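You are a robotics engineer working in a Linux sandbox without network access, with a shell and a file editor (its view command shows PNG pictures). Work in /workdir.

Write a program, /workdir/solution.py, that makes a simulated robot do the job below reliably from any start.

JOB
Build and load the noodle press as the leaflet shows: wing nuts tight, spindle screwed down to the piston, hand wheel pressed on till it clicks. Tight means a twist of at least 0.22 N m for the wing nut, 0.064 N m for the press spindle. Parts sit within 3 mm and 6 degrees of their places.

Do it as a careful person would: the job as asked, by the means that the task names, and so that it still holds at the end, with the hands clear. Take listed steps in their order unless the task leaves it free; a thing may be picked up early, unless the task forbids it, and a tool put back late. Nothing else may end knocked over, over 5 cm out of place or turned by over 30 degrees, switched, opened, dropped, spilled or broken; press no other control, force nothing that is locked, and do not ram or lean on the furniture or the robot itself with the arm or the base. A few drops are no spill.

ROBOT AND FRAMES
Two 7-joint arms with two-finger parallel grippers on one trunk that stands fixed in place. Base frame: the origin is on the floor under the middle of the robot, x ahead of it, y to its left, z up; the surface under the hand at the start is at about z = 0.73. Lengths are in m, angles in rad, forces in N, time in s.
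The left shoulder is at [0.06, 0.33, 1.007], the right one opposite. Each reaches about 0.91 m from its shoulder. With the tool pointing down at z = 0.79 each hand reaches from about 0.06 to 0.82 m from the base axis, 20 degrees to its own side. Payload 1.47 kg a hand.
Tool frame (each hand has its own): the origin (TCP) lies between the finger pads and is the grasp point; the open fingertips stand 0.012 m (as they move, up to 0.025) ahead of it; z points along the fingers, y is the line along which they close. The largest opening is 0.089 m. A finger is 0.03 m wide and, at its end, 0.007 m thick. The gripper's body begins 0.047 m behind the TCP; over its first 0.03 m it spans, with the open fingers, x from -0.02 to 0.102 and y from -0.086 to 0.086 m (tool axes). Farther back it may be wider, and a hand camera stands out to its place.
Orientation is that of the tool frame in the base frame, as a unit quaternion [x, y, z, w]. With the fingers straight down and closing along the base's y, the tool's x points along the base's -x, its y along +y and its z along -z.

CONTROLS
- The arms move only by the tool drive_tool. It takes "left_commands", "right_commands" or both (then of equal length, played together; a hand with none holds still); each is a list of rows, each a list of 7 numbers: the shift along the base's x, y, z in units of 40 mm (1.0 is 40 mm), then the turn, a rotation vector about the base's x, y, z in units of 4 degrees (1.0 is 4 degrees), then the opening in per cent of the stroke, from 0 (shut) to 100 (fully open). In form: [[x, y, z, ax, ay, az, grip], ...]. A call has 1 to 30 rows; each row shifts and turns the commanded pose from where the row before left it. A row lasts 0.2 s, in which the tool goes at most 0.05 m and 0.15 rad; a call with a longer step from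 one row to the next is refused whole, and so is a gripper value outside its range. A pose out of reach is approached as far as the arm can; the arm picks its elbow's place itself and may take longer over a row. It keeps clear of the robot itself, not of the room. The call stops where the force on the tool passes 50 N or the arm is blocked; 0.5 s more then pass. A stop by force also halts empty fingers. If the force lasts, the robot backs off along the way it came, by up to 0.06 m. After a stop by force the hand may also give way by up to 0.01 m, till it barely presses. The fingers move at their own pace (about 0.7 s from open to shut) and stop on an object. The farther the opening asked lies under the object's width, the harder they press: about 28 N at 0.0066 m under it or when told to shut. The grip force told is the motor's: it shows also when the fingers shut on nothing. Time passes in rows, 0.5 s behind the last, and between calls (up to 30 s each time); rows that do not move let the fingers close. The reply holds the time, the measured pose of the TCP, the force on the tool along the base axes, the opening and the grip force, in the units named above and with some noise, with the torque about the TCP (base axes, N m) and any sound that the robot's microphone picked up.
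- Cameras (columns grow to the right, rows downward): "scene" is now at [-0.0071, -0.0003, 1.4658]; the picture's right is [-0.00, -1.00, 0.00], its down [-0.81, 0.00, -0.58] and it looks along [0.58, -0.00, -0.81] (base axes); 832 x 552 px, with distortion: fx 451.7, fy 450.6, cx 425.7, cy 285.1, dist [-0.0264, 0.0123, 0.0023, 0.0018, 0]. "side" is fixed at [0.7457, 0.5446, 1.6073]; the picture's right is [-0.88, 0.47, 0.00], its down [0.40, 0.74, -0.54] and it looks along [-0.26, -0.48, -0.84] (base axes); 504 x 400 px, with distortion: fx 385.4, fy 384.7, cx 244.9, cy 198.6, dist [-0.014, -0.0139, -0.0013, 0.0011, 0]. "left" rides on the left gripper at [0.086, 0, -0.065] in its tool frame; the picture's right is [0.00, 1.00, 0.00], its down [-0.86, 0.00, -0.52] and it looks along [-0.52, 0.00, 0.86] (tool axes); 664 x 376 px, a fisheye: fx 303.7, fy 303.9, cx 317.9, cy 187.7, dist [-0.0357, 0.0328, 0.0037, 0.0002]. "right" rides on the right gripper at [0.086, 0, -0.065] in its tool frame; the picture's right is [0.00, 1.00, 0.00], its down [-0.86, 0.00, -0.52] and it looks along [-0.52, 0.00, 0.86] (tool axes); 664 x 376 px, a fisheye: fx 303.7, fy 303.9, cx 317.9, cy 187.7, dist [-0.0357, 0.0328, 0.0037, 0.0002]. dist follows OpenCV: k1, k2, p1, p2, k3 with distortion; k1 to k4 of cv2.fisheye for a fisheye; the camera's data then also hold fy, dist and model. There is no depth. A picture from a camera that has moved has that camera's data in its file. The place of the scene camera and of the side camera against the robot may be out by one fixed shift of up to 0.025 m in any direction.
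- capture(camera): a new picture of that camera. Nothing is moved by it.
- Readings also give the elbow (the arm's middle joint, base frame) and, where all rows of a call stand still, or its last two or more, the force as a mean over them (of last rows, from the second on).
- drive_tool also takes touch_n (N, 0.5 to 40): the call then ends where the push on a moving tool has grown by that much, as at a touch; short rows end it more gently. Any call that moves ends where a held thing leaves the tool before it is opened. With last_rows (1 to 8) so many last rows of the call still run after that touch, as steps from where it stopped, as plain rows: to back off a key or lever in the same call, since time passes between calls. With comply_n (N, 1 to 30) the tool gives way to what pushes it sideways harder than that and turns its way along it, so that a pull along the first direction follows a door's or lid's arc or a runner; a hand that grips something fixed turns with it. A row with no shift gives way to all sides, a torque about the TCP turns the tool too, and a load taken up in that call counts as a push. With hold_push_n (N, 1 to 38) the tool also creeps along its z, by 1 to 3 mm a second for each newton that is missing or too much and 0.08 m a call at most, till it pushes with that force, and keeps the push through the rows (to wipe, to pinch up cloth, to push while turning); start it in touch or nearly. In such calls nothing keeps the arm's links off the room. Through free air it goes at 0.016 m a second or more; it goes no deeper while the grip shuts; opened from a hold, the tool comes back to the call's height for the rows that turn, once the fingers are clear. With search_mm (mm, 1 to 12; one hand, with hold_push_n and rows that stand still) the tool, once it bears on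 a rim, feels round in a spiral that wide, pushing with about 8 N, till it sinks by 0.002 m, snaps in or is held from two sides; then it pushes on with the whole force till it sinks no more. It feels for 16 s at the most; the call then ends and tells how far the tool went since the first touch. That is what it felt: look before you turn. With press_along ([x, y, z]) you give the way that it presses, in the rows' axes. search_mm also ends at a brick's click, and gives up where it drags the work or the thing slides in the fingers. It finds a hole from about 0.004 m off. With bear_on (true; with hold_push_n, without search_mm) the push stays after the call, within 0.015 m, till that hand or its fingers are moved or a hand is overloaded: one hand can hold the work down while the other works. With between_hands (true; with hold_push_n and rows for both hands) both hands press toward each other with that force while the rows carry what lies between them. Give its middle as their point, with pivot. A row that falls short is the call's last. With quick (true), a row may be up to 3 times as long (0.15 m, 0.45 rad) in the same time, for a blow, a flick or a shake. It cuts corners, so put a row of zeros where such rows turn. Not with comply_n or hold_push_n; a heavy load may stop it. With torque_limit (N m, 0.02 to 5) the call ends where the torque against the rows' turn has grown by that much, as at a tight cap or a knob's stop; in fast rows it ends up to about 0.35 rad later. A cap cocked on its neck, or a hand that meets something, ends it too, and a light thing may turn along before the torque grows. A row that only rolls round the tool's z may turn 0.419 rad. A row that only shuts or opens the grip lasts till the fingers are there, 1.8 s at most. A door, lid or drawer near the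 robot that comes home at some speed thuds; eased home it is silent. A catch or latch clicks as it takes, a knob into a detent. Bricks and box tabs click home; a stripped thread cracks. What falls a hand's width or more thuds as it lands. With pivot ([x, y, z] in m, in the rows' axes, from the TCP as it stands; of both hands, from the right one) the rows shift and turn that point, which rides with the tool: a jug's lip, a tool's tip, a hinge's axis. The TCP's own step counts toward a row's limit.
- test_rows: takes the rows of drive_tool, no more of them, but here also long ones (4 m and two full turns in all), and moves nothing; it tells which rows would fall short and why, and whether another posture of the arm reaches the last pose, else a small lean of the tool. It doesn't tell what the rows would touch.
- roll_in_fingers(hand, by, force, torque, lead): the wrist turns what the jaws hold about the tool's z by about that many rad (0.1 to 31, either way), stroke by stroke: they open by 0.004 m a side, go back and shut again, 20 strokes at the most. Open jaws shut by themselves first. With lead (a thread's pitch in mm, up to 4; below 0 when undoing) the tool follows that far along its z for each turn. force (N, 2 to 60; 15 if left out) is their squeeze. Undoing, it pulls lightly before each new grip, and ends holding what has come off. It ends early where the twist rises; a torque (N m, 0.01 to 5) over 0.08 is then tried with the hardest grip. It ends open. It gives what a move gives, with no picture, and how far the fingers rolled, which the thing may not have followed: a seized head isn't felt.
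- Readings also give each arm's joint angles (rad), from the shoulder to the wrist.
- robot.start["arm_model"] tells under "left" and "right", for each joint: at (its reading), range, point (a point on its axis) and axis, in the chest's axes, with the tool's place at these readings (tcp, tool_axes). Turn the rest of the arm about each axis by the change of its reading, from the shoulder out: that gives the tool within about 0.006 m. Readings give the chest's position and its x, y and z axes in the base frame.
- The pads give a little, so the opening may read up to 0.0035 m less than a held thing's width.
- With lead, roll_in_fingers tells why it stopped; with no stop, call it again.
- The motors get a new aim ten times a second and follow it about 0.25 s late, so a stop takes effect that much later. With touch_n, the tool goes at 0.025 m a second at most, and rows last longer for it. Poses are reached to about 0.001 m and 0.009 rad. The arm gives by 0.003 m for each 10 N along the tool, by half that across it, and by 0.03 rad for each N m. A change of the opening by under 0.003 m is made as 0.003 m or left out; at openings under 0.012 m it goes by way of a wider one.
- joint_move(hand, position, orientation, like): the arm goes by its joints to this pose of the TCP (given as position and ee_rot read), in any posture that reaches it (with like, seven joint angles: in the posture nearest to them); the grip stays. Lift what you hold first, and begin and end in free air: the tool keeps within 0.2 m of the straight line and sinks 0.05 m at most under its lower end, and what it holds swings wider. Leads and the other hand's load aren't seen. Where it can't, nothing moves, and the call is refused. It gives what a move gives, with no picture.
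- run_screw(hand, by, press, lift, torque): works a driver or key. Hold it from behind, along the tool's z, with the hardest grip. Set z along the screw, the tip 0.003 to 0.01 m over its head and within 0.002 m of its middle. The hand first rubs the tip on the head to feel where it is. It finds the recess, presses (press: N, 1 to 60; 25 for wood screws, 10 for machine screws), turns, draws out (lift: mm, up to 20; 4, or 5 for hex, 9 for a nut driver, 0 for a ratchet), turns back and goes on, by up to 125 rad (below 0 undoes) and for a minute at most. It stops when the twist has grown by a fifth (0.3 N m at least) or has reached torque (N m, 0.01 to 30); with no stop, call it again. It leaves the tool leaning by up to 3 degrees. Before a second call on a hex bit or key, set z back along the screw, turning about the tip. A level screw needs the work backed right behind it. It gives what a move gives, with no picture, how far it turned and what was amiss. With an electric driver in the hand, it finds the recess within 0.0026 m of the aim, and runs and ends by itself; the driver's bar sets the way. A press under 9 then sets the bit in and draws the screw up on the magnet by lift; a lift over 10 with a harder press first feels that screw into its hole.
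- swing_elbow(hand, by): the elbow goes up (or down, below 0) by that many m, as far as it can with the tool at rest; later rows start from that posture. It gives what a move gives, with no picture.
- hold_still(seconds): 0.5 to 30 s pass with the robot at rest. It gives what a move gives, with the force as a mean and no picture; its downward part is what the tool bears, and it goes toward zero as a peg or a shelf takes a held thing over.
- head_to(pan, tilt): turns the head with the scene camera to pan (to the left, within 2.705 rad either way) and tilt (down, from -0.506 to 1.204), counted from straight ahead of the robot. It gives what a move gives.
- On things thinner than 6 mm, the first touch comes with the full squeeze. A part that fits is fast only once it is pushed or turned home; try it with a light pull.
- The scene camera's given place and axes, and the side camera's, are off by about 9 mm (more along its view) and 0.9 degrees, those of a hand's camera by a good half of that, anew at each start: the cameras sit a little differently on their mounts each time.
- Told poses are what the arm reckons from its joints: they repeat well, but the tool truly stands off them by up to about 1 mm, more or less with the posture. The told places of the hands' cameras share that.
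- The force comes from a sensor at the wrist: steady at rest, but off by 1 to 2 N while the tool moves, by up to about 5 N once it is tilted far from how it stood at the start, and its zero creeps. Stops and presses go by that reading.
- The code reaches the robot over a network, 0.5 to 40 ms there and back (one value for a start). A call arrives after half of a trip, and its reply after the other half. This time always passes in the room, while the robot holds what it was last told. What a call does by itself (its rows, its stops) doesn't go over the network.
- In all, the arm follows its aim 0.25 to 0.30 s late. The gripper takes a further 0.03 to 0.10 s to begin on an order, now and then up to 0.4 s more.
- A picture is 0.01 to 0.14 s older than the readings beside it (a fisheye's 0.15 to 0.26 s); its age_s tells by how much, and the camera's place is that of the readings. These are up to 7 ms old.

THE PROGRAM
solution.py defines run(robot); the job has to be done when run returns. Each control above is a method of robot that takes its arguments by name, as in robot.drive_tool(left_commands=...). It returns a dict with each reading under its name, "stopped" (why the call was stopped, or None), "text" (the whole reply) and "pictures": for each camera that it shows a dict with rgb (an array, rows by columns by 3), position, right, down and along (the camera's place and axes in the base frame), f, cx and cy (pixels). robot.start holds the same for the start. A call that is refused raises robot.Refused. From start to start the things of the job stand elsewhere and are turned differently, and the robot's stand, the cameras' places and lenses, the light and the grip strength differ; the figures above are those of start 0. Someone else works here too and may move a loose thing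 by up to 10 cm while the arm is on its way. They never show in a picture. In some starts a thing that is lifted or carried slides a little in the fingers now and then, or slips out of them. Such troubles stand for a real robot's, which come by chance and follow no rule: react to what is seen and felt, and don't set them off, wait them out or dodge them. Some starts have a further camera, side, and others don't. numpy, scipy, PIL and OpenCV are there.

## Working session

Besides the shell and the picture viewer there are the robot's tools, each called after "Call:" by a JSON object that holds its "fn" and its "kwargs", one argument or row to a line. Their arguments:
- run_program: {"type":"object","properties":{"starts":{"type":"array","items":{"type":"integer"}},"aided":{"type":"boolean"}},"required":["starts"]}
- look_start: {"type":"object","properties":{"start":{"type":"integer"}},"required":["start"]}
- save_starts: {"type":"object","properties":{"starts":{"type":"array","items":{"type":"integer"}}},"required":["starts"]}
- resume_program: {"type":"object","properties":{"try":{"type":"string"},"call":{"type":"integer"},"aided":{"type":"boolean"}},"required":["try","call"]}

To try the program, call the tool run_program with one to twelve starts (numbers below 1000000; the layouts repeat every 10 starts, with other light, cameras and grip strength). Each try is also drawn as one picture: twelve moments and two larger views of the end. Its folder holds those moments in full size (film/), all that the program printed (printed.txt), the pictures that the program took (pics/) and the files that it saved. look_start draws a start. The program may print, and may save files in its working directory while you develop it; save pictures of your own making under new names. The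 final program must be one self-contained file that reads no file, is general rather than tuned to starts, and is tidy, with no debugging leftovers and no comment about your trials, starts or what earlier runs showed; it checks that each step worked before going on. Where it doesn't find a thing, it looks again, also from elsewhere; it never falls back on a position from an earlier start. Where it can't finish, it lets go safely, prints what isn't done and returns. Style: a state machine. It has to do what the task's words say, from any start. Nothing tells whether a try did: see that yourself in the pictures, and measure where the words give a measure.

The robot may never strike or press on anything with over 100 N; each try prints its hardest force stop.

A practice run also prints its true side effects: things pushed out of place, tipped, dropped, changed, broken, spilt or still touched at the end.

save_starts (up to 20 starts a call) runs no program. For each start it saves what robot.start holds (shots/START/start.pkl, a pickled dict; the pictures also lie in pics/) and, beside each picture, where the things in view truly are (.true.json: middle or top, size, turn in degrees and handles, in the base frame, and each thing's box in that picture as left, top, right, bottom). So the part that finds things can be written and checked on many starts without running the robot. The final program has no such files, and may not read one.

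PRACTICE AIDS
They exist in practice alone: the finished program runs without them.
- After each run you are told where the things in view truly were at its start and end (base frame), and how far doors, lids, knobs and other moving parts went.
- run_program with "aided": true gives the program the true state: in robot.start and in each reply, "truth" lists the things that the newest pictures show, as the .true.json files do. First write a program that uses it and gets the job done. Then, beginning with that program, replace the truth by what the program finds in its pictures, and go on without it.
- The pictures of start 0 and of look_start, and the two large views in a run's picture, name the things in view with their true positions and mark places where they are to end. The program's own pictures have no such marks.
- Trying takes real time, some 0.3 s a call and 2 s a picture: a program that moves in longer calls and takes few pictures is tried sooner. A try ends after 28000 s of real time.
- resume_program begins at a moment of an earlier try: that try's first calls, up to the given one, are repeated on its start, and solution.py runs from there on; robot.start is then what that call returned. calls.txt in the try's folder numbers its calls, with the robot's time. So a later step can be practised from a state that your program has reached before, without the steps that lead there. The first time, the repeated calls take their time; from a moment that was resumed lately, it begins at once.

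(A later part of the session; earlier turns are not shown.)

```bash
cd /workdir && ls && wc -l src/* && cat build.sh && cat ed.py
```

```text
body.py
build.sh
cal0.py
cam.py
cr.py
d.py
dev.py
devtail.py
ed.py
ex1.py
ex2.py
ex3.py
ex4.py
ih.py
lg.py
meas0.py
meas1.py
meas2.py
meas3.py
mock.py
mont.py
ov.py
pics
pr.py
pr2.py
pr3.py
pr4.py
pre.py
prep.py
qs.py
r1.py
runs
shots
solution.py
src
st.py
start0
t1.py
t10.py
t11.py
t12.py
t13.py
t14.py
t15.py
t16.py
t17.py
t18.py
t19.py
t2.py
t20.py
t3.py
t3b.py
t4.py
t5.py
t6.py
t7.py
t8.py
t9.py
tmp
tn.py
tq.py
vis.py
x_elbow.py
    13 src/00_head.py
   236 src/10_geometry.py
   140 src/20_parts.py
   192 src/30_view.py
    66 src/40_mount.py
   240 src/50_find.py
   188 src/60_arm.py
   325 src/70_plan.py
    60 src/80_steps.py
   136 src/85_bench.py
   482 src/90_job.py
  2078 total
#!/bin/bash
# build.sh final  |  build.sh "python settings" [experiment.py]
cd /workdir
if [ "$1" = final ]; then cat src/*.py > solution.py; else
{ cat src/*.py; echo; echo "STOP=99; TMAX=9999; PRELOAD=None; SKIP=(); RESUME=None; EXPERIMENT=None; STATES='survey choose approach take carry align insert release check recover search give_up finish screw tighten press loosen wipe divert'.split()"; echo "$1"; cat devtail.py; [ -n "$2" ] && cat "$2"; } > solution.py; fi
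python3 -c "import ast;ast.parse(open('solution.py').read())"
def sub(f,a,b,n=1):
    import glob
    f=glob.glob(f'/workdir/src/{f}*')[0] if f.isdigit() else f
    s=open(f).read(); assert a in s,(f,a); open(f,'w').write(s.replace(a,b,n))
```

```bash
cd /workdir && cat src/70_plan*
```

```text
# ---------------------------------------------------------------- grasps

@dataclass(frozen=True)
class Patch:
    """Where the pads may press on a part: a rectangle across the closing line, in the part's frame turned by the yaw.
    The pads must cover the least height of it. A soft part has an opening of its own to shut to."""
    width: float
    zs: tuple
    xs: tuple = (0.0, 0.0)
    y: float = 0.0
    yaw: float = 0.0
    roll: float = 0.0
    cost: float = 0.0
    least: float = 0.0045
    shut: float = 0.0
    rough: bool = False


@dataclass(frozen=True, eq=False)
class Grasp:
    """The tool's pose in the part's frame. A rough grasp will do to move the part, but not to fit it."""
    pose: np.ndarray
    width: float
    cost: float
    shut: float = 0.0
    rough: bool = False
    by_wall: bool = False


def bar_patches(nearest):
    return [Patch(0.021, (0.001, EYE), (x - 0.014, x + 0.014), roll=roll, cost=5 * abs(x), least=least, rough=bool(roll))
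            for middle in (nearest, 0.063) for x in (-middle, middle) for roll, least in ((0, 0.005), (-11, 0.003), (11, 0.003))]


REVERSIBLE = ("short pillar", "long pillar", "barrel", "dough", "piston", "seal", "yoke")
FITTED_FROM_ABOVE = ("wing nut", "spindle", "wheel")
DIE_PATCHES = [Patch(0.052, (0.0135, 0.024)), Patch(0.041, (0.0, 0.011), cost=1.0, rough=True)]
PATCHES = {
    "bowl": [Patch(0.006, (0.014, 0.029), y=side * 0.0405, roll=-side * 12) for side in SIDES] + [Patch(0.079, (0.003, 0.016), cost=1.0, rough=True)],
    "sieve": [Patch(0.059, (0.005, 0.038))],
    "short pillar": [Patch(0.0246, (0.015, 0.050))],
    "long pillar": [Patch(0.0246, (0.030, 0.070))],
    "yoke": bar_patches(0.047),
    "bridge": [*bar_patches(0.034), Patch(0.032, (0.0125, 0.020), yaw=90, least=0.0035, rough=True),
               *[Patch(0.032, (0.002, 0.020), roll=roll, cost=abs(roll) / 25, least=0.008, rough=True) for roll in (-20, 0, 20)]],
    "brass die": DIE_PATCHES,
    "copper die": DIE_PATCHES,
    "black die": DIE_PATCHES,
    "seal": [Patch(0.040, (-0.006, 0.004), yaw=90, least=0.007, shut=0.017, rough=True)],
    "barrel": [Patch(0.040, (0.015, 0.050))],
    "dough": [Patch(0.032, (0.025, 0.046), shut=0.0272)],
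    "piston": [Patch(0.033, (0.004, 0.024))],
    "wing nut": [Patch(0.018, (0.0015, 0.010), least=0.003), *[Patch(0.041, (0.009, 0.021), yaw=yaw, cost=0.5, rough=True) for yaw in (75, 90, 105)]],
    "spindle": [Patch(0.028, (0.052, 0.064)), Patch(0.012, (0.010, 0.048), cost=1.0, rough=True)],
    "wheel": [Patch(0.058, (0.002, 0.013))],
}

# The seal keeps its shape only when taken by its wall, one finger inside it, whose corners then bear on the ring.
WALL_WIDTH = 0.0112
WALL_GRASP = Grasp(pointing((0, 0.020 - WALL_WIDTH / 2, 0.0015 + fingertip(WALL_WIDTH)), 0), WALL_WIDTH, 1.0, by_wall=True)


def covered_height(patch, tips):
    """How much of the patch the pads cover with the fingertips at this pose: its mean height, on the worse side."""
    xs, zs = spaced(*patch.xs, 0.002), spaced(*patch.zs, 0.0005)
    local = carry(np.linalg.inv(tips), grid(patch.y + patch.width / 2 * np.array(SIDES), xs, zs)[:, [1, 0, 2]])
    covered = (np.abs(local[:, 0]) < 0.0145) & (local[:, 2] < -PAD_SETBACK) & (local[:, 2] > -0.03)
    return np.ptp(patch.zs) * covered.reshape(2, -1).mean(1).min()


@functools.cache
def grasps(kind, fallen):
    """All the ways to hold a part, the surest first. The more of a patch the pads cover, the surer the hold."""
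    found, itself = [WALL_GRASP] * (kind == "seal"), Obstacles(SHAPES[kind].skin)
    widest = 180 if fallen else 112.5 if SHAPES[kind].round else 52.5
    leans = np.arange(-widest, widest + 1, 7.5)
    for patch in PATCHES[kind]:
        tall = np.ptp(patch.zs) > 0.025
        for lean, aside, height in itertools.product(leans, [0] if tall else [0, -0.007, 0.007, -0.011, 0.011],
                                                     np.arange(*patch.zs, 0.006 if tall else 0.002)):
            deeper = min(0.008, 0.4 * patch.width) * (55 < abs(lean) < 125)
            tips = pointing((np.mean(patch.xs), patch.y, height), 0, lean, patch.roll) @ frame((aside, 0, deeper))
            pose = turn("z", patch.yaw) @ tips @ frame((0, 0, -fingertip(patch.width)))
            covered = covered_height(patch, tips)
            if covered > patch.least and itself.room(pose[None], patch.width + 0.005).min() > 0.0005:
                rough = patch.rough or (kind in FITTED_FROM_ABOVE and (lean, aside) != (0, 0))
                found.append(Grasp(pose, patch.width, patch.cost + 3 * np.exp(-covered / 0.007) + 25 * abs(aside), patch.shut, rough))
    return sorted(found, key=lambda grasp: grasp.cost)


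def alike_poses(kind, pose):
    """The poses in which the part looks the same as in this one."""
    shape, poses = SHAPES[kind], [pose]
    if kind in REVERSIBLE and tilt_of(pose) > 45:
        poses.append(pose @ frame(shape.high[2] * UP) @ turn("x", 180))
    if shape.round and tilt_of(pose) > 5:
        poses = [pose @ turn("z", np.degrees(np.arctan2(pose[2, 1], pose[2, 0]))) for pose in poses]
    return np.array([pose @ turn("z", yaw) for pose in poses for yaw in range(0, 360, 15 if shape.round else 180)])


# ---------------------------------------------------------------- room to move

ROOMY = 0.025
HOVER = 0.07
GROUND = 0.0012
CRUISING_HEIGHT = TABLE + 0.125


class Obstacles:
    """Points on everything that the hand must keep clear of."""

    def __init__(self, points):
        self.points = points

    def around(self, place, radius=0.25):
        return Obstacles(self.points[(np.abs(self.points - place).max(1) < radius) | (self.points[:, 2] > TABLE + 0.15)])

    def sparse(self):
        cells = np.floor(self.points / 0.012).astype(int) @ (1, 1000, 1000000)
        return Obstacles(self.points[np.unique(cells, return_index=True)[1]])

    def distances(self, shape, poses, most=ROOMY):
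        """For each pose of the shape and each of its solids: how far it is at least from the nearest point."""
        local = (self.points - poses[:, None, :3, 3]) @ poses[:, :3, :3]
        close = np.ones(local.shape[:2], bool)
        for axis in range(3):
            close &= (local[..., axis] > shape.low[axis] - most) & (local[..., axis] < shape.high[axis] + most)
        least, local, counts = np.full((len(poses), len(shape.solids)), most), local[close], close.sum(1)
        if len(local):
            distances = np.column_stack([solid.distance(local) for solid in shape.solids])
            least[counts > 0] = np.minimum.reduceat(distances, (np.cumsum(counts) - counts)[counts > 0]).clip(max=most)
        return least

    def room(self, tools, opening, most=ROOMY):
        """For each tool pose: the room around the fingers, and that around the rest of the hand."""
        distances = self.distances(hand_shape(round(1000 * opening)), tools, most)
        return np.column_stack([distances[:, FINGERS].min(1), np.delete(distances, FINGERS, 1).min(1)])

    def passable(self, tools, opening):
        """A quick test that rules out the tool poses in which the hand is plainly in the way."""
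        rooms = np.minimum(self.sparse.room(tools, opening, 0.005), ground_room(tools, opening) - (GROUND, 0.004))
        return (rooms > (0, 0.004)).all(1)

    def forearm_room(self, arm, tool):
        wrist, tall = arm.wrist(tool), self.sparse.points[self.sparse.points[:, 2] > TABLE + 0.06]
        joints = np.array([carry(tool, (0, 0, -0.2)), carry(tool, (0, 0, -0.26)),
                           *(wrist + share * (arm.shoulder - wrist) for share in (0, 0.1, 0.2, 0.3, 0.4))])
        return min(np.sqrt(((tall[:, None] - joints) ** 2).sum(2).min(initial=1)), joints[:, 2].min() - TABLE) - 0.06


def ground_room(tools, opening):
    """For each tool pose: how high the fingers and the rest of the hand stand over the table."""
    vertices = [solid.vertices for solid in hand_shape(round(1000 * opening)).solids]
    lowest = np.column_stack([(tools[:, 2, :3] @ corners.T).min(1) for corners in vertices]) + tools[:, 2, 3:] - TABLE
    return np.column_stack([lowest[:, FINGERS].min(1), np.delete(lowest, FINGERS, 1).min(1)])


def tightness(fingers, body):
    """The cost of so little room around the hand."""
    if fingers < 0.001 or body < 0.004:
        return np.inf
    return 0.6 * max(1 - fingers / 0.005, 0) ** 2 + 2.5 * max(1 - body / 0.02, 0) ** 2


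def strain(arm, tools):
    """The cost of these tool poses for the arm."""
    postures, stretch = arm.posture(tools), arm.stretch(tools)
    swing, roll = np.degrees(np.linalg.norm(postures[:, 3:6], axis=1)), np.abs(postures[:, 6])
    outward = ((tools[:, :3, 3] - arm.shoulder) * tools[:, :3, 2])[:, :2].sum(1)
    across = np.maximum(-arm.side * tools[:, 1, 3], 0)
    cost = (across + 0.4 * (swing / 45) ** 2 + 1.5 * np.maximum(1 - (ARM_SPAN - stretch) / 0.03, 0) ** 2
            + 0.2 * (roll / WRIST_RANGE) ** 4 + 2 * np.maximum(-outward, 0) + 2 * np.maximum(0.35 - stretch, 0)
            + 2.5 * np.maximum(1 - arm.bend(tools) / 0.5, 0))
    return np.where((stretch < ARM_SPAN) & (stretch > 0.22) & (roll < WRIST_RANGE) & (swing < 80), cost, np.inf)


@dataclass
class Stance:
    """How the hand takes or leaves a part: the part's pose, how wide the fingers stand and how far the part is let fall."""
    cost: float
    part: np.ndarray = None
    opening: float = 0.0
    drop: float = 0.0


@dataclass
class Plan:
    arm: Arm
    thing: Thing
    grasp: Grasp
    take: Stance
    leave: Stance
    seat: "Seat"

    @property
    def cost(self):
        return self.grasp.cost + self.take.cost + self.leave.cost


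@dataclass
class Seat:
    """Where a part is to go: the poses it may have there, the height at which it first meets what receives it,
    and how far it may be let slide down the rest of the way. From a seat that is not final it is taken again."""
    poses: np.ndarray
    mouth: float
    slide: float = 0.0
    final: bool = True
    on_press: bool = True


def backed_off(tool, distance):
    return tool @ frame((0, 0, -distance))


class Planner:
    """Chooses the arm and the grasp with which one thing is taken from where it is and left at a seat."""

    def __init__(self, thing, others, clutter):
        self.thing = thing
        self.others = Obstacles(np.vstack([other.skin for other in others]))
        self.near = self.others.around(thing.middle)
        self.itself = Obstacles(thing.skin)
        self.clutter = Obstacles(clutter).around(thing.middle)
        self.poses = alike_poses(thing.kind, thing.pose)
        self.fallen = thing.kind not in REVERSIBLE and tilt_of(thing.pose) > (100 if thing.shape.round else 45)
        for stand in others:
            if (thing.kind, stand.kind) == ("seal", "stand") and tilt_of(thing.pose) < 5 and thing.middle[2] > TABLE + RIB:
                # Shut across its rib, the fingers would pull the seal off balance.
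                self.poses = np.array([standing(*thing.pose[:3, 3], yaw_of(stand.pose) + yaw) for yaw in (0, 180)])
        self.taking = functools.cache(self.taking)

    def cost_to_take(self, arm, tool, width, opening):
        way = np.array([backed_off(tool, distance) for distance in (0, 0.02, 0.045, HOVER)])
        fingers, body = np.vstack([self.near.room(way, opening), self.near.room(way[:1], width),
                                   self.itself.room(way, opening) + (0.001, 0.008)]).min(0)
        unknown = self.clutter.room(way[:1], opening).min()
        return tightness(fingers, min(body, self.near.forearm_room(arm, tool))) + 2 * np.clip(1 - unknown / 0.008, 0, 1)

    def taking(self, arm, grasp):
        tools = self.poses @ grasp.pose
        costs, best = strain(arm, tools), Stance(np.inf)
        order = np.argsort(costs)[:np.isfinite(costs).sum()]
        for k in order[self.near.passable(tools[order], grasp.width)]:
            for spare in (0.011,) if grasp.by_wall else (0.022, 0.012):
                cost, opening = costs[k] + 30 * (0.022 - spare), min(grasp.width + spare, FULL_OPENING)
                if cost < best.cost - 0.05:
                    cost += self.cost_to_take(arm, tools[k], grasp.width, opening)
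                    best = min(best, Stance(cost, self.poses[k], opening), key=lambda stance: stance.cost)
        return best

    @staticmethod
    def cost_to_leave(near, arm, tool, width, opening, rise):
        down = np.array([shifted(tool, height * UP) for height in spaced(0, rise, 0.025)])
        away = np.array([backed_off(tool, distance) for distance in (0, 0.02, 0.05)])
        fingers, body = np.vstack([near.room(down, width), near.room(away, opening)]).min(0)
        return tightness(fingers, min(body, near.forearm_room(arm, tool)))

    def leaving(self, arm, grasp, seat, near, budget):
        tools, best = seat.poses @ grasp.pose, Stance(budget)
        rise = seat.mouth - seat.poses[0, 2, 3] + 0.03
        costs = np.maximum(strain(arm, tools), strain(arm, frame(rise * UP) @ tools))
        opening = min(grasp.width + 0.009, FULL_OPENING)
        drops = np.array([drop for drop in DROPS if drop <= seat.slide])
        order = np.argsort(costs)[:(costs < budget).sum()]
        for k in order[near.passable(frame(drops[-1] * UP) @ tools[order], grasp.width)][:8]:
            raised = np.array([shifted(tools[k], drop * UP) for drop in drops])
            clear = near.passable(raised, grasp.width) if costs[k] < best.cost - 0.05 else []
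            for drop, tool in list(zip(drops[clear], raised[clear]))[:3]:
                cost = costs[k] + 30 * drop
                if cost < best.cost - 0.05:
                    cost += self.cost_to_leave(near, arm, tool, grasp.width, opening, rise - drop)
                    best = min(best, Stance(cost, seat.poses[k], opening, drop), key=lambda stance: stance.cost)
        return best

    def plan(self, arms, seat, shunned=(), limit=7.0):
        """The cheapest plan under the limit, or None. Shunned are the pairs of an arm and a grasp that have failed."""
        near, best = self.others.around(seat.poses[0, :3, 3] + 0.05 * UP), None
        usable = [grasp for grasp in grasps(self.thing.kind, self.fallen) if not (grasp.rough and seat.final)]
        if not usable:
            return None
        held = np.array([grasp.pose for grasp in usable])
        options = []
        for arm in arms:
            taking, leaving = (strain(arm, (poses @ held[:, None]).reshape(-1, 4, 4)).reshape(len(held), -1).min(1)
                               for poses in (self.poses, seat.poses))
            options += [(grasp.cost + a + b, b, arm, grasp) for grasp, a, b in zip(usable, taking, leaving)]
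        for least, leaving, arm, grasp in sorted(options, key=lambda option: option[0]):
            if least >= limit:
                break
            take = self.taking(arm, grasp)
            if grasp.cost + take.cost + leaving >= limit or (arm, grasp) in shunned:
                continue
            leave = self.leaving(arm, grasp, seat, near, limit - grasp.cost - take.cost)
            if leave.part is not None:
                best = Plan(arm, self.thing, grasp, take, leave, seat)
                limit = 0.9 * best.cost - 0.1
        return best


DROPS = (0.0, 0.003, 0.006, 0.010, 0.014, 0.018, 0.022, 0.026, 0.030, 0.035, 0.040, 0.050, 0.060)


def route(arm, start, goal, obstacles, opening, load=None):
    """The lowest way from one tool pose to another that leaves room around the hand and its load (shape, pose in hand)."""
    def room(tools):
        tools = np.array(tools)
        carried = obstacles.sparse.distances(load[0], tools @ load[1]).min() if load else ROOMY
        return min(obstacles.sparse.room(tools, opening).min(), ground_room(tools, opening).min(), carried,
                   *(obstacles.forearm_room(arm, tool) for tool in tools))

    wanted, best = min(0.022, room([start, goal]) - 0.002), (-np.inf, None)
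    lowest = 0.0 if gap(start, goal) < 0.05 else CRUISING_HEIGHT
    for height in [lowest, *np.arange(CRUISING_HEIGHT + 0.035, 1.1, 0.035)]:
        ends = [arm.drawn_in(shifted(pose, (height - pose[2, 3]) * UP)) if height > pose[2, 3] else pose for pose in (start, goal)]
        poses = line(start, ends[0], 0.03) + ends[:1] + arm.sweep(*ends) + ends[1:] + line(ends[1], goal, 0.03)
        least = room([pose for a, b in zip([start, *poses], poses) for pose in line(a, b, 0.02, 0.1)])
        if least >= wanted:
            return poses
        best = max(best, (least, poses), key=lambda option: option[0])
    if best[0] < min(wanted, 0.006):
        raise Trouble("there is no free way for the hand")
    return best[1]
```

```bash
cd /workdir && cat src/90_job.py
```

```text
# ---------------------------------------------------------------- the job

# For the left hand, mirrored for the right one: x, y, heading and lean.
LOOKOUTS = [(0.40, 0.22, -160, -10), (0.45, 0.0, -160, -10), (0.62, 0.02, -170, 0), (0.66, 0.28, -150, 0),
            (0.60, 0.15, -90, 0), (0.68, 0.02, -20, -30), (0.72, 0.28, 0, -30), (0.42, 0.22, 0, -25),
            (0.55, 0.32, 80, 0), (0.60, 0.50, 80, 0)]
LOOKOUT_HEIGHT = 0.98
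PARKING = (0.30, 0.50, 1.10)
OFFSETS = grid(spaced(-0.004, 0.004, 0.0004), spaced(-0.004, 0.004, 0.0004), [0.0])
PROBES = 14
WOUND_UP = 135
PATIENCE = 12


def lookouts(arm, place, rolls):
    """Tool poses from which the camera sees the place from several sides."""
    over = pointing((min(place[0], 0.74), place[1], max(LOOKOUT_HEIGHT, place[2] + 0.09)), 0)
    return [arm.drawn_in(arm.with_roll(over, roll) @ frame((0.05, 0, 0))) for roll in rolls]


def likely_near(offset, spread):
    """A weight for each of the offsets at which a part is tried on its seat."""
    return 1 / (1 + ((OFFSETS - offset)[:, :2] ** 2).sum(1) / spread ** 2) ** 2


def after_miss(offset, cue):
    """How a try that stood on the rim changes these weights: the mouth is not there, but rather where the cue points."""
    away = (OFFSETS - offset)[:, :2]
    distance = np.linalg.norm(away, axis=1) + 1e-9
    return (1 - 0.95 * np.exp(-0.5 * (distance / 0.00045) ** 2)) * np.exp(np.clip(away @ cue[:2] / distance, -2, 2))


class Job:
    """A state machine: each state is a method that returns the next one."""

    def __init__(self, robot):
        self.robot = robot
        self.faults = (Trouble, robot.Refused, ValueError, IndexError, cv2.error)
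        self.arms = [Arm(robot, "left", 1), Arm(robot, "right", -1)]
        self.bench, self.steps = Bench(), leaflet_steps()
        self.plan, self.views = None, []
        self.held, self.sighted = None, None
        self.begin_step()

    def begin_step(self):
        self.tries, self.shunned, self.turned, self.fastened = 0, [], 0.0, False

    def run(self, state=None):
        state = state or self.survey
        while state:
            try:
                state = state()
            except self.faults as trouble:
                print(f"{self.step.kind}: {trouble}")
                self.tries += 1
                state = self.recover if self.tries < PATIENCE + 4 else self.give_up

    # The step at hand

    @property
    def remaining(self):
        return self.steps[len(self.bench.built):]

    @property
    def step(self):
        return (self.remaining or self.steps[-1:])[0]

    @property
    def in_hand(self):
        """The part that is held, at the pose that it has now."""
        return replace(self.plan.thing, pose=self.plan.arm.pose @ self.held)

    @property
    def way_home(self):
        """The state that completes this step once its part is in the seat."""
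        return {"wing nut": self.screw, "spindle": self.screw, "wheel": self.press, "seal": self.wipe}.get(self.step.kind, self.release)

    def sits(self, thing):
        aside, above, tilt = self.bench.offset(thing, self.step)
        return np.hypot(aside, above) < 0.003 and tilt < 5 and (self.fastened or not self.step.catch)

    def mounted(self, thing):
        """Whether the thing is on its thread or pin, so that it must not be lifted."""
        aside, above, tilt = self.bench.offset(thing, self.step)
        return thing.kind == self.step.kind and self.step.catch and aside < 0.005 and tilt < 12 and -0.006 < above < self.step.catch + 0.004

    # Moving about

    def travel(self, arm, goal):
        load = (self.plan.thing.shape, self.held) if self.held is not None and arm is self.plan.arm else None
        opening = arm.width if load else max(arm.width, arm.opening)
        arm.follow(route(arm, arm.aim, goal, self.bench.obstacles(self.plan.thing if load else None), opening, load))
        if arm.elbow[2] < SHOULDER[2] + 0.03:
            arm.lift_elbow()

    def park(self, arm):
        """Brings the arm to its own side; where rows do not get there, by its joints from high over the table."""
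        parking = pointing(np.multiply(PARKING, (1, arm.side, 1)), 30 * arm.side)
        try:
            if gap(arm.aim, parking) > 0.02:
                self.travel(arm, parking)
        except Trouble:
            arm.lift_elbow()
            arm.drive(line(arm.aim, shifted(arm.aim, (PARKING[2] - arm.aim[2, 3]) * UP), 0.02))
            if arm.pose[2, 3] < PARKING[2] - 0.06:
                raise
        if arm.drift > 0.35 or gap(arm.aim, parking) > 0.02:
            arm.straighten_out(parking)

    def make_room_for(self, arm):
        for other in self.arms:
            if other is not arm or arm.drift > 0.7:
                self.park(other)

    def looks_from(self, arm, tools):
        self.make_room_for(arm)
        arm.opening, views = FULL_OPENING, []
        for tool in tools:
            self.travel(arm, tool)
            views.append(arm.look())
        return views

    # Finding and planning

    def survey(self):
        """Looks the table over with both hands, learns how their cameras sit and finds every part.
        A later survey looks from other places."""
        views, bench = [], self.bench
        for arm in self.arms:
            strays = bool(bench.things) * RANDOM.uniform(-1, 1, np.shape(LOOKOUTS)) * (0.04, 0.05, 10, 8)
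            own = self.looks_from(arm, [arm.drawn_in(pointing((x, y * arm.side, LOOKOUT_HEIGHT), heading * arm.side, lean))
                                        for x, y, heading, lean in LOOKOUTS + strays])
            correction = mount_error(own)
            arm.mount = arm.mount @ correction
            for view in own:
                view.pose = view.pose @ correction
            views += own
        bench.things = bench.things or [find_leaflet(views)]
        bench.take_stock(views, WORK_AREA)
        bench.clutter = find_clutter(views, bench.things)
        return self.choose

    def search(self):
        """Looks from all sides at the place where the part was last."""
        thing = self.plan.thing
        arm = min(self.arms, key=lambda arm: np.linalg.norm(arm.shoulder - thing.middle))
        views = self.looks_from(arm, lookouts(arm, thing.middle, range(-125, 126, 50)))
        self.bench.take_stock(views, [(at - 0.16, at + 0.16) for at in thing.middle[:2]])
        return self.survey if thing.missing else self.choose

    def choose(self):
        """Ticks the step off if its part sits. Else plans a move: to the seat, or first to where a better grasp can be had."""
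        self.plan, bench, step = None, self.bench, self.step
        if not self.remaining:
            return self.finish
        if self.tries >= PATIENCE:
            return self.give_up
        if not (bench.loose(step.kind) and bench.loose("base")):
            raise Trouble("the part is not to be seen")
        seat = bench.seat(step)
        thing = min(bench.loose(step.kind), key=lambda thing: gap(thing.pose, seat.poses[0]))
        if self.sits(thing):
            thing.pose = upright(thing, bench.place(step)[2, 3])
            bench.built.append(thing)
            self.begin_step()
            return self.choose
        self.tries += 1
        planner = bench.planner(bench.burden(thing))
        seats = [seat] * (planner.thing is thing)
        if not self.mounted(thing):
            seats = itertools.chain(seats, [replace(seat, final=False)] * (planner.thing.kind == step.kind == "spindle"),
                                    bench.free_seats(planner.thing, tilt_of(planner.thing.pose) - 45 if planner.fallen else 0))
        self.plan = next(filter(None, (planner.plan(self.arms, seat, self.shunned) for seat in seats)), None)
        if not self.plan:
            raise Trouble("no grasp reaches the part")
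        return self.approach

    # Taking a part

    def approach(self):
        """Brings the open hand near the part and looks whether it still stands there."""
        plan, arm = self.plan, self.plan.arm
        self.make_room_for(arm)
        arm.opening, self.views = plan.take.opening, []
        self.travel(arm, backed_off(plan.take.part @ plan.grasp.pose, HOVER))
        self.sight_part(0.005)
        return self.take

    def sight_part(self, reach):
        """Looks at the part and carries the planned grasp over to where it is seen; gives the tool's pose."""
        plan, thing, known = self.plan, self.plan.thing, self.bench.things
        self.views.append(plan.arm.look())
        for views in (self.views[-1:], self.views) if tilt_of(thing.pose) < 1 else (self.views,):
            seen = tracked(thing, views, known, reach)
            if seen.score > 0.8 * sure(thing.kind):
                plan.take.part = seen.pose @ np.linalg.inv(thing.pose) @ plan.take.part
                thing.pose = seen.pose
                return plan.take.part @ plan.grasp.pose
        raise Trouble("the part is no longer where it was")

    def take(self):
        """Puts the fingers around the part, measures it between them and shuts them."""
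        plan, arm, grasp = self.plan, self.plan.arm, self.plan.grasp
        tool = backed_off(plan.take.part @ grasp.pose, 0.007 * grasp.by_wall)
        arm.move(backed_off(tool, 0.045))
        if arm.feel(tool, 0.005):
            self.shunned.append((arm, grasp))
            raise Trouble("the hand met something on its way to the part")
        arm.follow([tool])
        tool = self.sight_part(0.003)
        if grasp.by_wall:
            arm.move(backed_off(tool, 0.006))
            arm.feel(backed_off(tool, -0.004), 0.0007, 2.5)
            if arm.pose[2, 3] > tool[2, 3] - 0.0009:
                arm.set_opening(0)
                arm.set_opening(plan.take.opening)
                arm.feel(backed_off(tool, -0.008), 0.0007, 4.0)
        elif gap(tool, arm.pose) > 0.001:
            arm.move(tool)
        arm.set_opening(grasp.shut)
        if not arm.grips(grasp):
            raise Trouble("the fingers did not shut on the part")
        self.held = np.linalg.inv(arm.pose) @ plan.take.part
        self.held[1, 3] = np.linalg.inv(grasp.pose)[1, 3]
        if self.mounted(plan.thing):
            arm.move(plumb((*plan.leave.part[:2, 3], arm.aim[2, 3]), arm.aim))
            return self.way_home
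        self.sighted = self.sight_hold(arm.look(), self.held, 0.0015)
        if self.sighted.score > 0.3:
            self.held[1, 3] = self.sighted.pose[1, 3]
        return self.carry

    def sight_hold(self, view, held, reach):
        """The part in the tool's frame, as the view shows it: it may have slid between the pads or swung about their middle."""
        plan, pose, across = self.plan, view.tool @ held, view.tool[:3, 1]
        pads = carry(view.tool, (0, 0, fingertip(plan.grasp.width) - 0.006))
        freedoms = np.array([[*across, 0, 0, 0], [*UP, 0, 0, 0], [*np.cross(across, pose[:3, 3] - pads), *across]])
        seen, score = fit(plan.thing.shape, pose, [view], freedoms, reach, held=True)
        return Thing(plan.thing.kind, np.linalg.inv(view.tool) @ seen, score)

    def check_hold(self, view):
        """Makes sure that the part is still held, and allows for what it has slid since it was last seen."""
        if not self.plan.arm.grips(self.plan.grasp):
            raise Trouble("the part has left the fingers")
        near, far = (self.sight_hold(view, self.sighted.pose, reach) for reach in (0.0015, 0.008))
        seen = far if far.score > near.score + 0.08 else near
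        change = seen.pose @ np.linalg.inv(self.sighted.pose)
        if seen.score > 0.3 and np.linalg.norm(seen.skin - self.sighted.skin, axis=1).max() > 0.0025:
            self.held, self.sighted = change @ self.held, seen
            if tilt_of(change) > 8 and self.plan.seat.final:
                raise Trouble("the part has swung in the fingers")

    # Putting it in place

    def carry(self):
        """Lifts the part and brings it over its seat, looking first from the side and then from straight above."""
        plan, arm = self.plan, self.plan.arm
        lifts = np.array([shifted(arm.aim, height * UP) for height in np.arange(0.035, 0.19, 0.01)])
        room = self.bench.obstacles(plan.thing).around(arm.aim[:3, 3]).distances(plan.thing.shape, lifts @ self.held).min(1)
        arm.move(arm.drawn_in(lifts[np.argmax(room > 0.008)]), 0.008)
        over = shifted(plan.leave.part, (plan.seat.mouth + 0.03 - plan.leave.part[2, 3]) * UP) @ np.linalg.inv(self.held)
        if plan.seat.final and plan.thing.kind in THREADS:
            over = arm.with_roll(over, WOUND_UP)
            plan.leave.part[:3, :3] = (over @ self.held)[:3, :3]
        aside = -0.03 * over[:3, 0] * (1, 1, 0) / np.linalg.norm(over[:2, 0])
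        self.views = []
        for tool in [arm.drawn_in(shifted(over, aside + 0.015 * UP)), over] if plan.seat.on_press else [over]:
            self.travel(arm, tool)
            self.views.append(arm.look())
        return self.align

    def align(self):
        """Measures how the part sits in the fingers and where its seat is, with the same camera."""
        plan = self.plan
        self.check_hold(self.views[-1])
        if plan.seat.on_press:
            for view in self.views:
                view.hide(Thing(plan.thing.kind, view.tool @ self.held))
            self.bench.sight_press(self.views, self.step.receiver, self.bench.besides(plan.thing))
            poses = self.bench.seat(self.step).poses
            plan.leave.part = poses[np.einsum("nij,ij->n", poses[:, :3, :3], plan.leave.part[:3, :3]).argmax()]
        return self.loosen if plan.grasp.by_wall and plan.seat.on_press else self.insert

    def loosen(self):
        """The seal clings to the inner finger: the outer one is opened clear of the die, and the inner one takes it in alone."""
        plan, arm = self.plan, self.plan.arm
        arm.move(shifted(plan.leave.part, (plan.seat.mouth + 0.003 - plan.leave.part[2, 3]) * UP) @ np.linalg.inv(self.held))
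        width = arm.width
        arm.set_opening(width + 0.011)
        self.held[1, 3] += np.sign(self.held[1, 3]) * (arm.width - width) / 2
        plan.leave.drop = 0.0
        return self.insert

    def insert(self):
        """Lowers the part by feel; where it stands on a rim, it is tried a little to the side, the way the rim pushes it."""
        plan, arm = self.plan, self.plan.arm
        rim = plan.seat.mouth - plan.leave.part[2, 3]
        enough = plan.leave.drop + np.clip(0.6 * (rim - plan.leave.drop), 0.002, 0.005)
        belief, unloaded, self.turned = likely_near(0, 0.0012), arm.force, 0.0
        for probe in range(PROBES):
            seated = plan.leave.part @ np.linalg.inv(self.held)
            aimed, level = shifted(seated, OFFSETS[belief.argmax()]), max(rim, plan.leave.drop) + 0.004
            arm.move(shifted(aimed, level * UP))
            above, unloaded = arm.pose, (unloaded + arm.force) / 2
            self.lower(aimed, level)
            reached, slid = (arm.pose - seated)[:3, 3], (arm.pose - above)[:3, 3]
            if reached[2] < enough or not plan.seat.on_press:
                return self.way_home if plan.seat.final else self.release
            if reached[2] < rim - 0.007:
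                rim, belief = reached[2], likely_near(reached, 0.0008)
            belief = belief ** 0.85 * after_miss(reached, 2 * (arm.force - unloaded) + 600 * slid)
            if probe % 4 == 3 and not plan.grasp.by_wall:
                self.check_hold(arm.look())
        arm.move(shifted(arm.aim, 0.02 * UP), 0.005)
        raise Trouble("the part does not go into its seat")

    def lower(self, seated, level):
        """Goes down from this level over the seat till something is felt, slowly at both ends of the way."""
        arm, last = self.plan.arm, self.plan.leave.drop or -0.003
        for height, step, push in ((max(level - 0.03, last), 0.001, self.step.push), (last + 0.007, 0.004, 6.0), (last, 0.001, 5.0)):
            if height < level and arm.feel(shifted(seated, height * UP), step, push):
                break
            level = min(level, height)

    def screw(self):
        """Turns the part down its thread stroke by stroke, with a light push, till it bears."""
        arm, thread = self.plan.arm, THREADS[self.step.kind]
        while self.turned < 2 * thread.whole:
            if arm.wrist_roll < 45 - WOUND_UP:
                self.regrip(thread)
            before = arm.wrist_roll
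            stopped = arm.roll(before + WOUND_UP, thread.pace, 0.0015, torque_limit=thread.bearing)
            self.turned += before - arm.wrist_roll
            if stopped and self.turned < 0.6 * thread.whole:
                raise Trouble("the thread binds before the part is down")
            if stopped:
                return self.tighten
        raise Trouble("the thread does not take")

    def regrip(self, thread):
        """Opens, turns back by a stroke and shuts again, at the height from which the part is driven home."""
        arm, grasp = self.plan.arm, self.plan.grasp
        height = self.bench.place(self.step)[2, 3] + thread.tips + fingertip(grasp.width)
        arm.set_opening(thread.clear)
        arm.roll(-thread.stroke, 22, arm.aim[2, 3] - height)
        arm.set_opening(0)
        if not arm.grips(grasp):
            raise Trouble("the part is not on its thread")

    def tighten(self):
        """Twists on in small steps till the wrist feels the twist that is wanted."""
        plan, arm, thread = self.plan, self.plan.arm, THREADS[self.step.kind]
        arm.set_opening(thread.clear)
        slack = arm.resting_twist()
        arm.set_opening(0)
        if arm.wrist_roll < 70 - WOUND_UP:
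            self.regrip(thread)
        for _ in range(32):
            arm.roll(2.5, 2.5)
            if arm.torque[2] - slack > thread.tight and arm.resting_twist() - slack > 0.85 * thread.tight:
                self.fastened, plan.leave.opening = True, thread.clear
                return self.release
        self.tries += 1
        return self.screw if self.tries < PATIENCE else self.recover

    def press(self):
        """Lets go of the wheel on its pin and presses on its hub with the shut fingers till it clicks."""
        plan, arm = self.plan, self.plan.arm
        plan.thing.pose, arm.sounds = self.in_hand.pose, ""
        arm.set_opening(plan.leave.opening)
        self.held, place = None, self.bench.place(self.step)
        on_hub = plumb(carry(place, (plan.thing.shape.high[2] + fingertip(0)) * UP), arm.aim)
        arm.move(backed_off(on_hub, 0.016))
        arm.set_opening(0)
        for push in (25, 31, 37):
            arm.feel(backed_off(on_hub, -0.04), 0.002, push)
            self.fastened = any(sound in arm.sounds for sound in ("snap", "click"))
            if self.fastened:
                break
        arm.move(backed_off(on_hub, 0.04), 0.008)
        if not self.fastened:
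            raise Trouble("the wheel does not click")
        plan.thing.pose = place
        arm.set_opening(FULL_OPENING)
        return self.check

    def wipe(self):
        """Wipes the seal off the inner finger against the die's wall, till it is seen to lie in the die."""
        plan, arm, thing = self.plan, self.plan.arm, self.plan.thing
        seated, opening = arm.aim, arm.opening
        thing.pose, self.held = self.bench.place(self.step), None
        for spread in (0.022, 0.025, 0.028):
            arm.set_opening(opening)
            if gap(arm.aim, seated) > 0.01:
                arm.move(backed_off(seated, 0.03))
                arm.feel(seated, 0.001)
            arm.set_opening(opening + spread)
            arm.set_opening(opening + 0.011)
            arm.move(backed_off(seated, 0.05), 0.008)
            if lines(thing, self.bench.named(self.step.receiver), arm.look()):
                return self.choose
        raise Trouble("the seal does not stay in the die")

    def release(self):
        """Lets go and draws the hand back."""
        plan, arm, thing = self.plan, self.plan.arm, self.plan.thing
        thing.pose = self.in_hand.pose
        if tilt_of(plan.leave.part) < 1:
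            thing.pose = upright(thing, plan.leave.part[2, 3] - self.fastened * self.step.catch)
        arm.set_opening(plan.leave.opening)
        self.held = None
        arm.move(backed_off(arm.aim, 0.05), 0.008)
        return self.check

    def check(self):
        """Looks whether the part stands where it was left; in doubt, from other sides too."""
        plan, arm, thing = self.plan, self.plan.arm, self.plan.thing
        views, slips = [arm.look()], range(0, 41, 10) if thing.kind == "wing nut" else [0]
        for tool in [*lookouts(arm, thing.middle, np.clip(arm.wrist_roll + np.array([0, -70, 70]), -140, 140)), None]:
            seen = max((tracked(replace(thing, pose=thing.pose @ turn("z", slip)), views, self.bench.things, 0.003)
                        for slip in slips), key=lambda fit: fit.score)
            if seen.score > sure(thing.kind) and (not plan.seat.final or self.sits(seen)):
                thing.pose = seen.pose
                return self.choose
            if tool is None:
                raise Trouble("the part is not seen where it was left")
            views += self.looks_from(arm, [tool])

    # When something has gone wrong, and at the end

    def recover(self):
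        """Sets down what the hand still holds, or draws the empty hand back to look for the part."""
        if not self.plan:
            return self.survey if self.tries < PATIENCE else self.give_up
        plan, arm, thing = self.plan, self.plan.arm, self.plan.thing
        if self.held is not None:
            thing.pose = self.in_hand.pose
            arm.set_opening(plan.grasp.shut)
            if plan.grasp.by_wall and arm.grips(plan.grasp):
                self.held[1, 3] = self.sighted.pose[1, 3]
                return self.carry
            if arm.grips(plan.grasp) and not self.mounted(thing):
                return self.divert
            if not self.mounted(thing):
                thing.pose = upright(thing, TABLE)
            self.held = None
        arm.set_opening(max(plan.take.opening, arm.opening))
        arm.drive(line(arm.aim, arm.drawn_in(backed_off(arm.aim, 0.05)), 0.008))
        arm.lift_elbow()
        return self.search

    def divert(self):
        """Finds a free spot for the held part, from where it can be taken anew."""
        plan = self.plan
        planner, grasp = self.bench.planner(plan.thing), replace(plan.grasp, pose=np.linalg.inv(self.held))
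        for seat in self.bench.free_seats(plan.thing, 90):
            leave = planner.leaving(plan.arm, grasp, seat, planner.others.around(seat.poses[0, :3, 3]), 7.0)
            if leave.part is not None:
                plan.seat, plan.leave = seat, leave
                return self.carry
        raise Trouble("there is no spot to set the part down")

    def give_up(self):
        """Lowers what is still held till it touches, lets go of it and tells what is left."""
        print("Not done:", ", ".join(step.kind for step in self.remaining))
        with contextlib.suppress(*self.faults):
            if self.held is not None:
                arm = self.plan.arm
                arm.feel(shifted(arm.aim, (TABLE - arm.aim[2, 3]) * UP), 0.003)
                arm.set_opening(arm.width + 0.02)
                self.held = None
                arm.move(backed_off(arm.aim, 0.05), 0.008)
        return self.finish

    def finish(self):
        for arm in self.arms:
            with contextlib.suppress(*self.faults):
                self.park(arm)


def run(robot):
    Job(robot).run()
```

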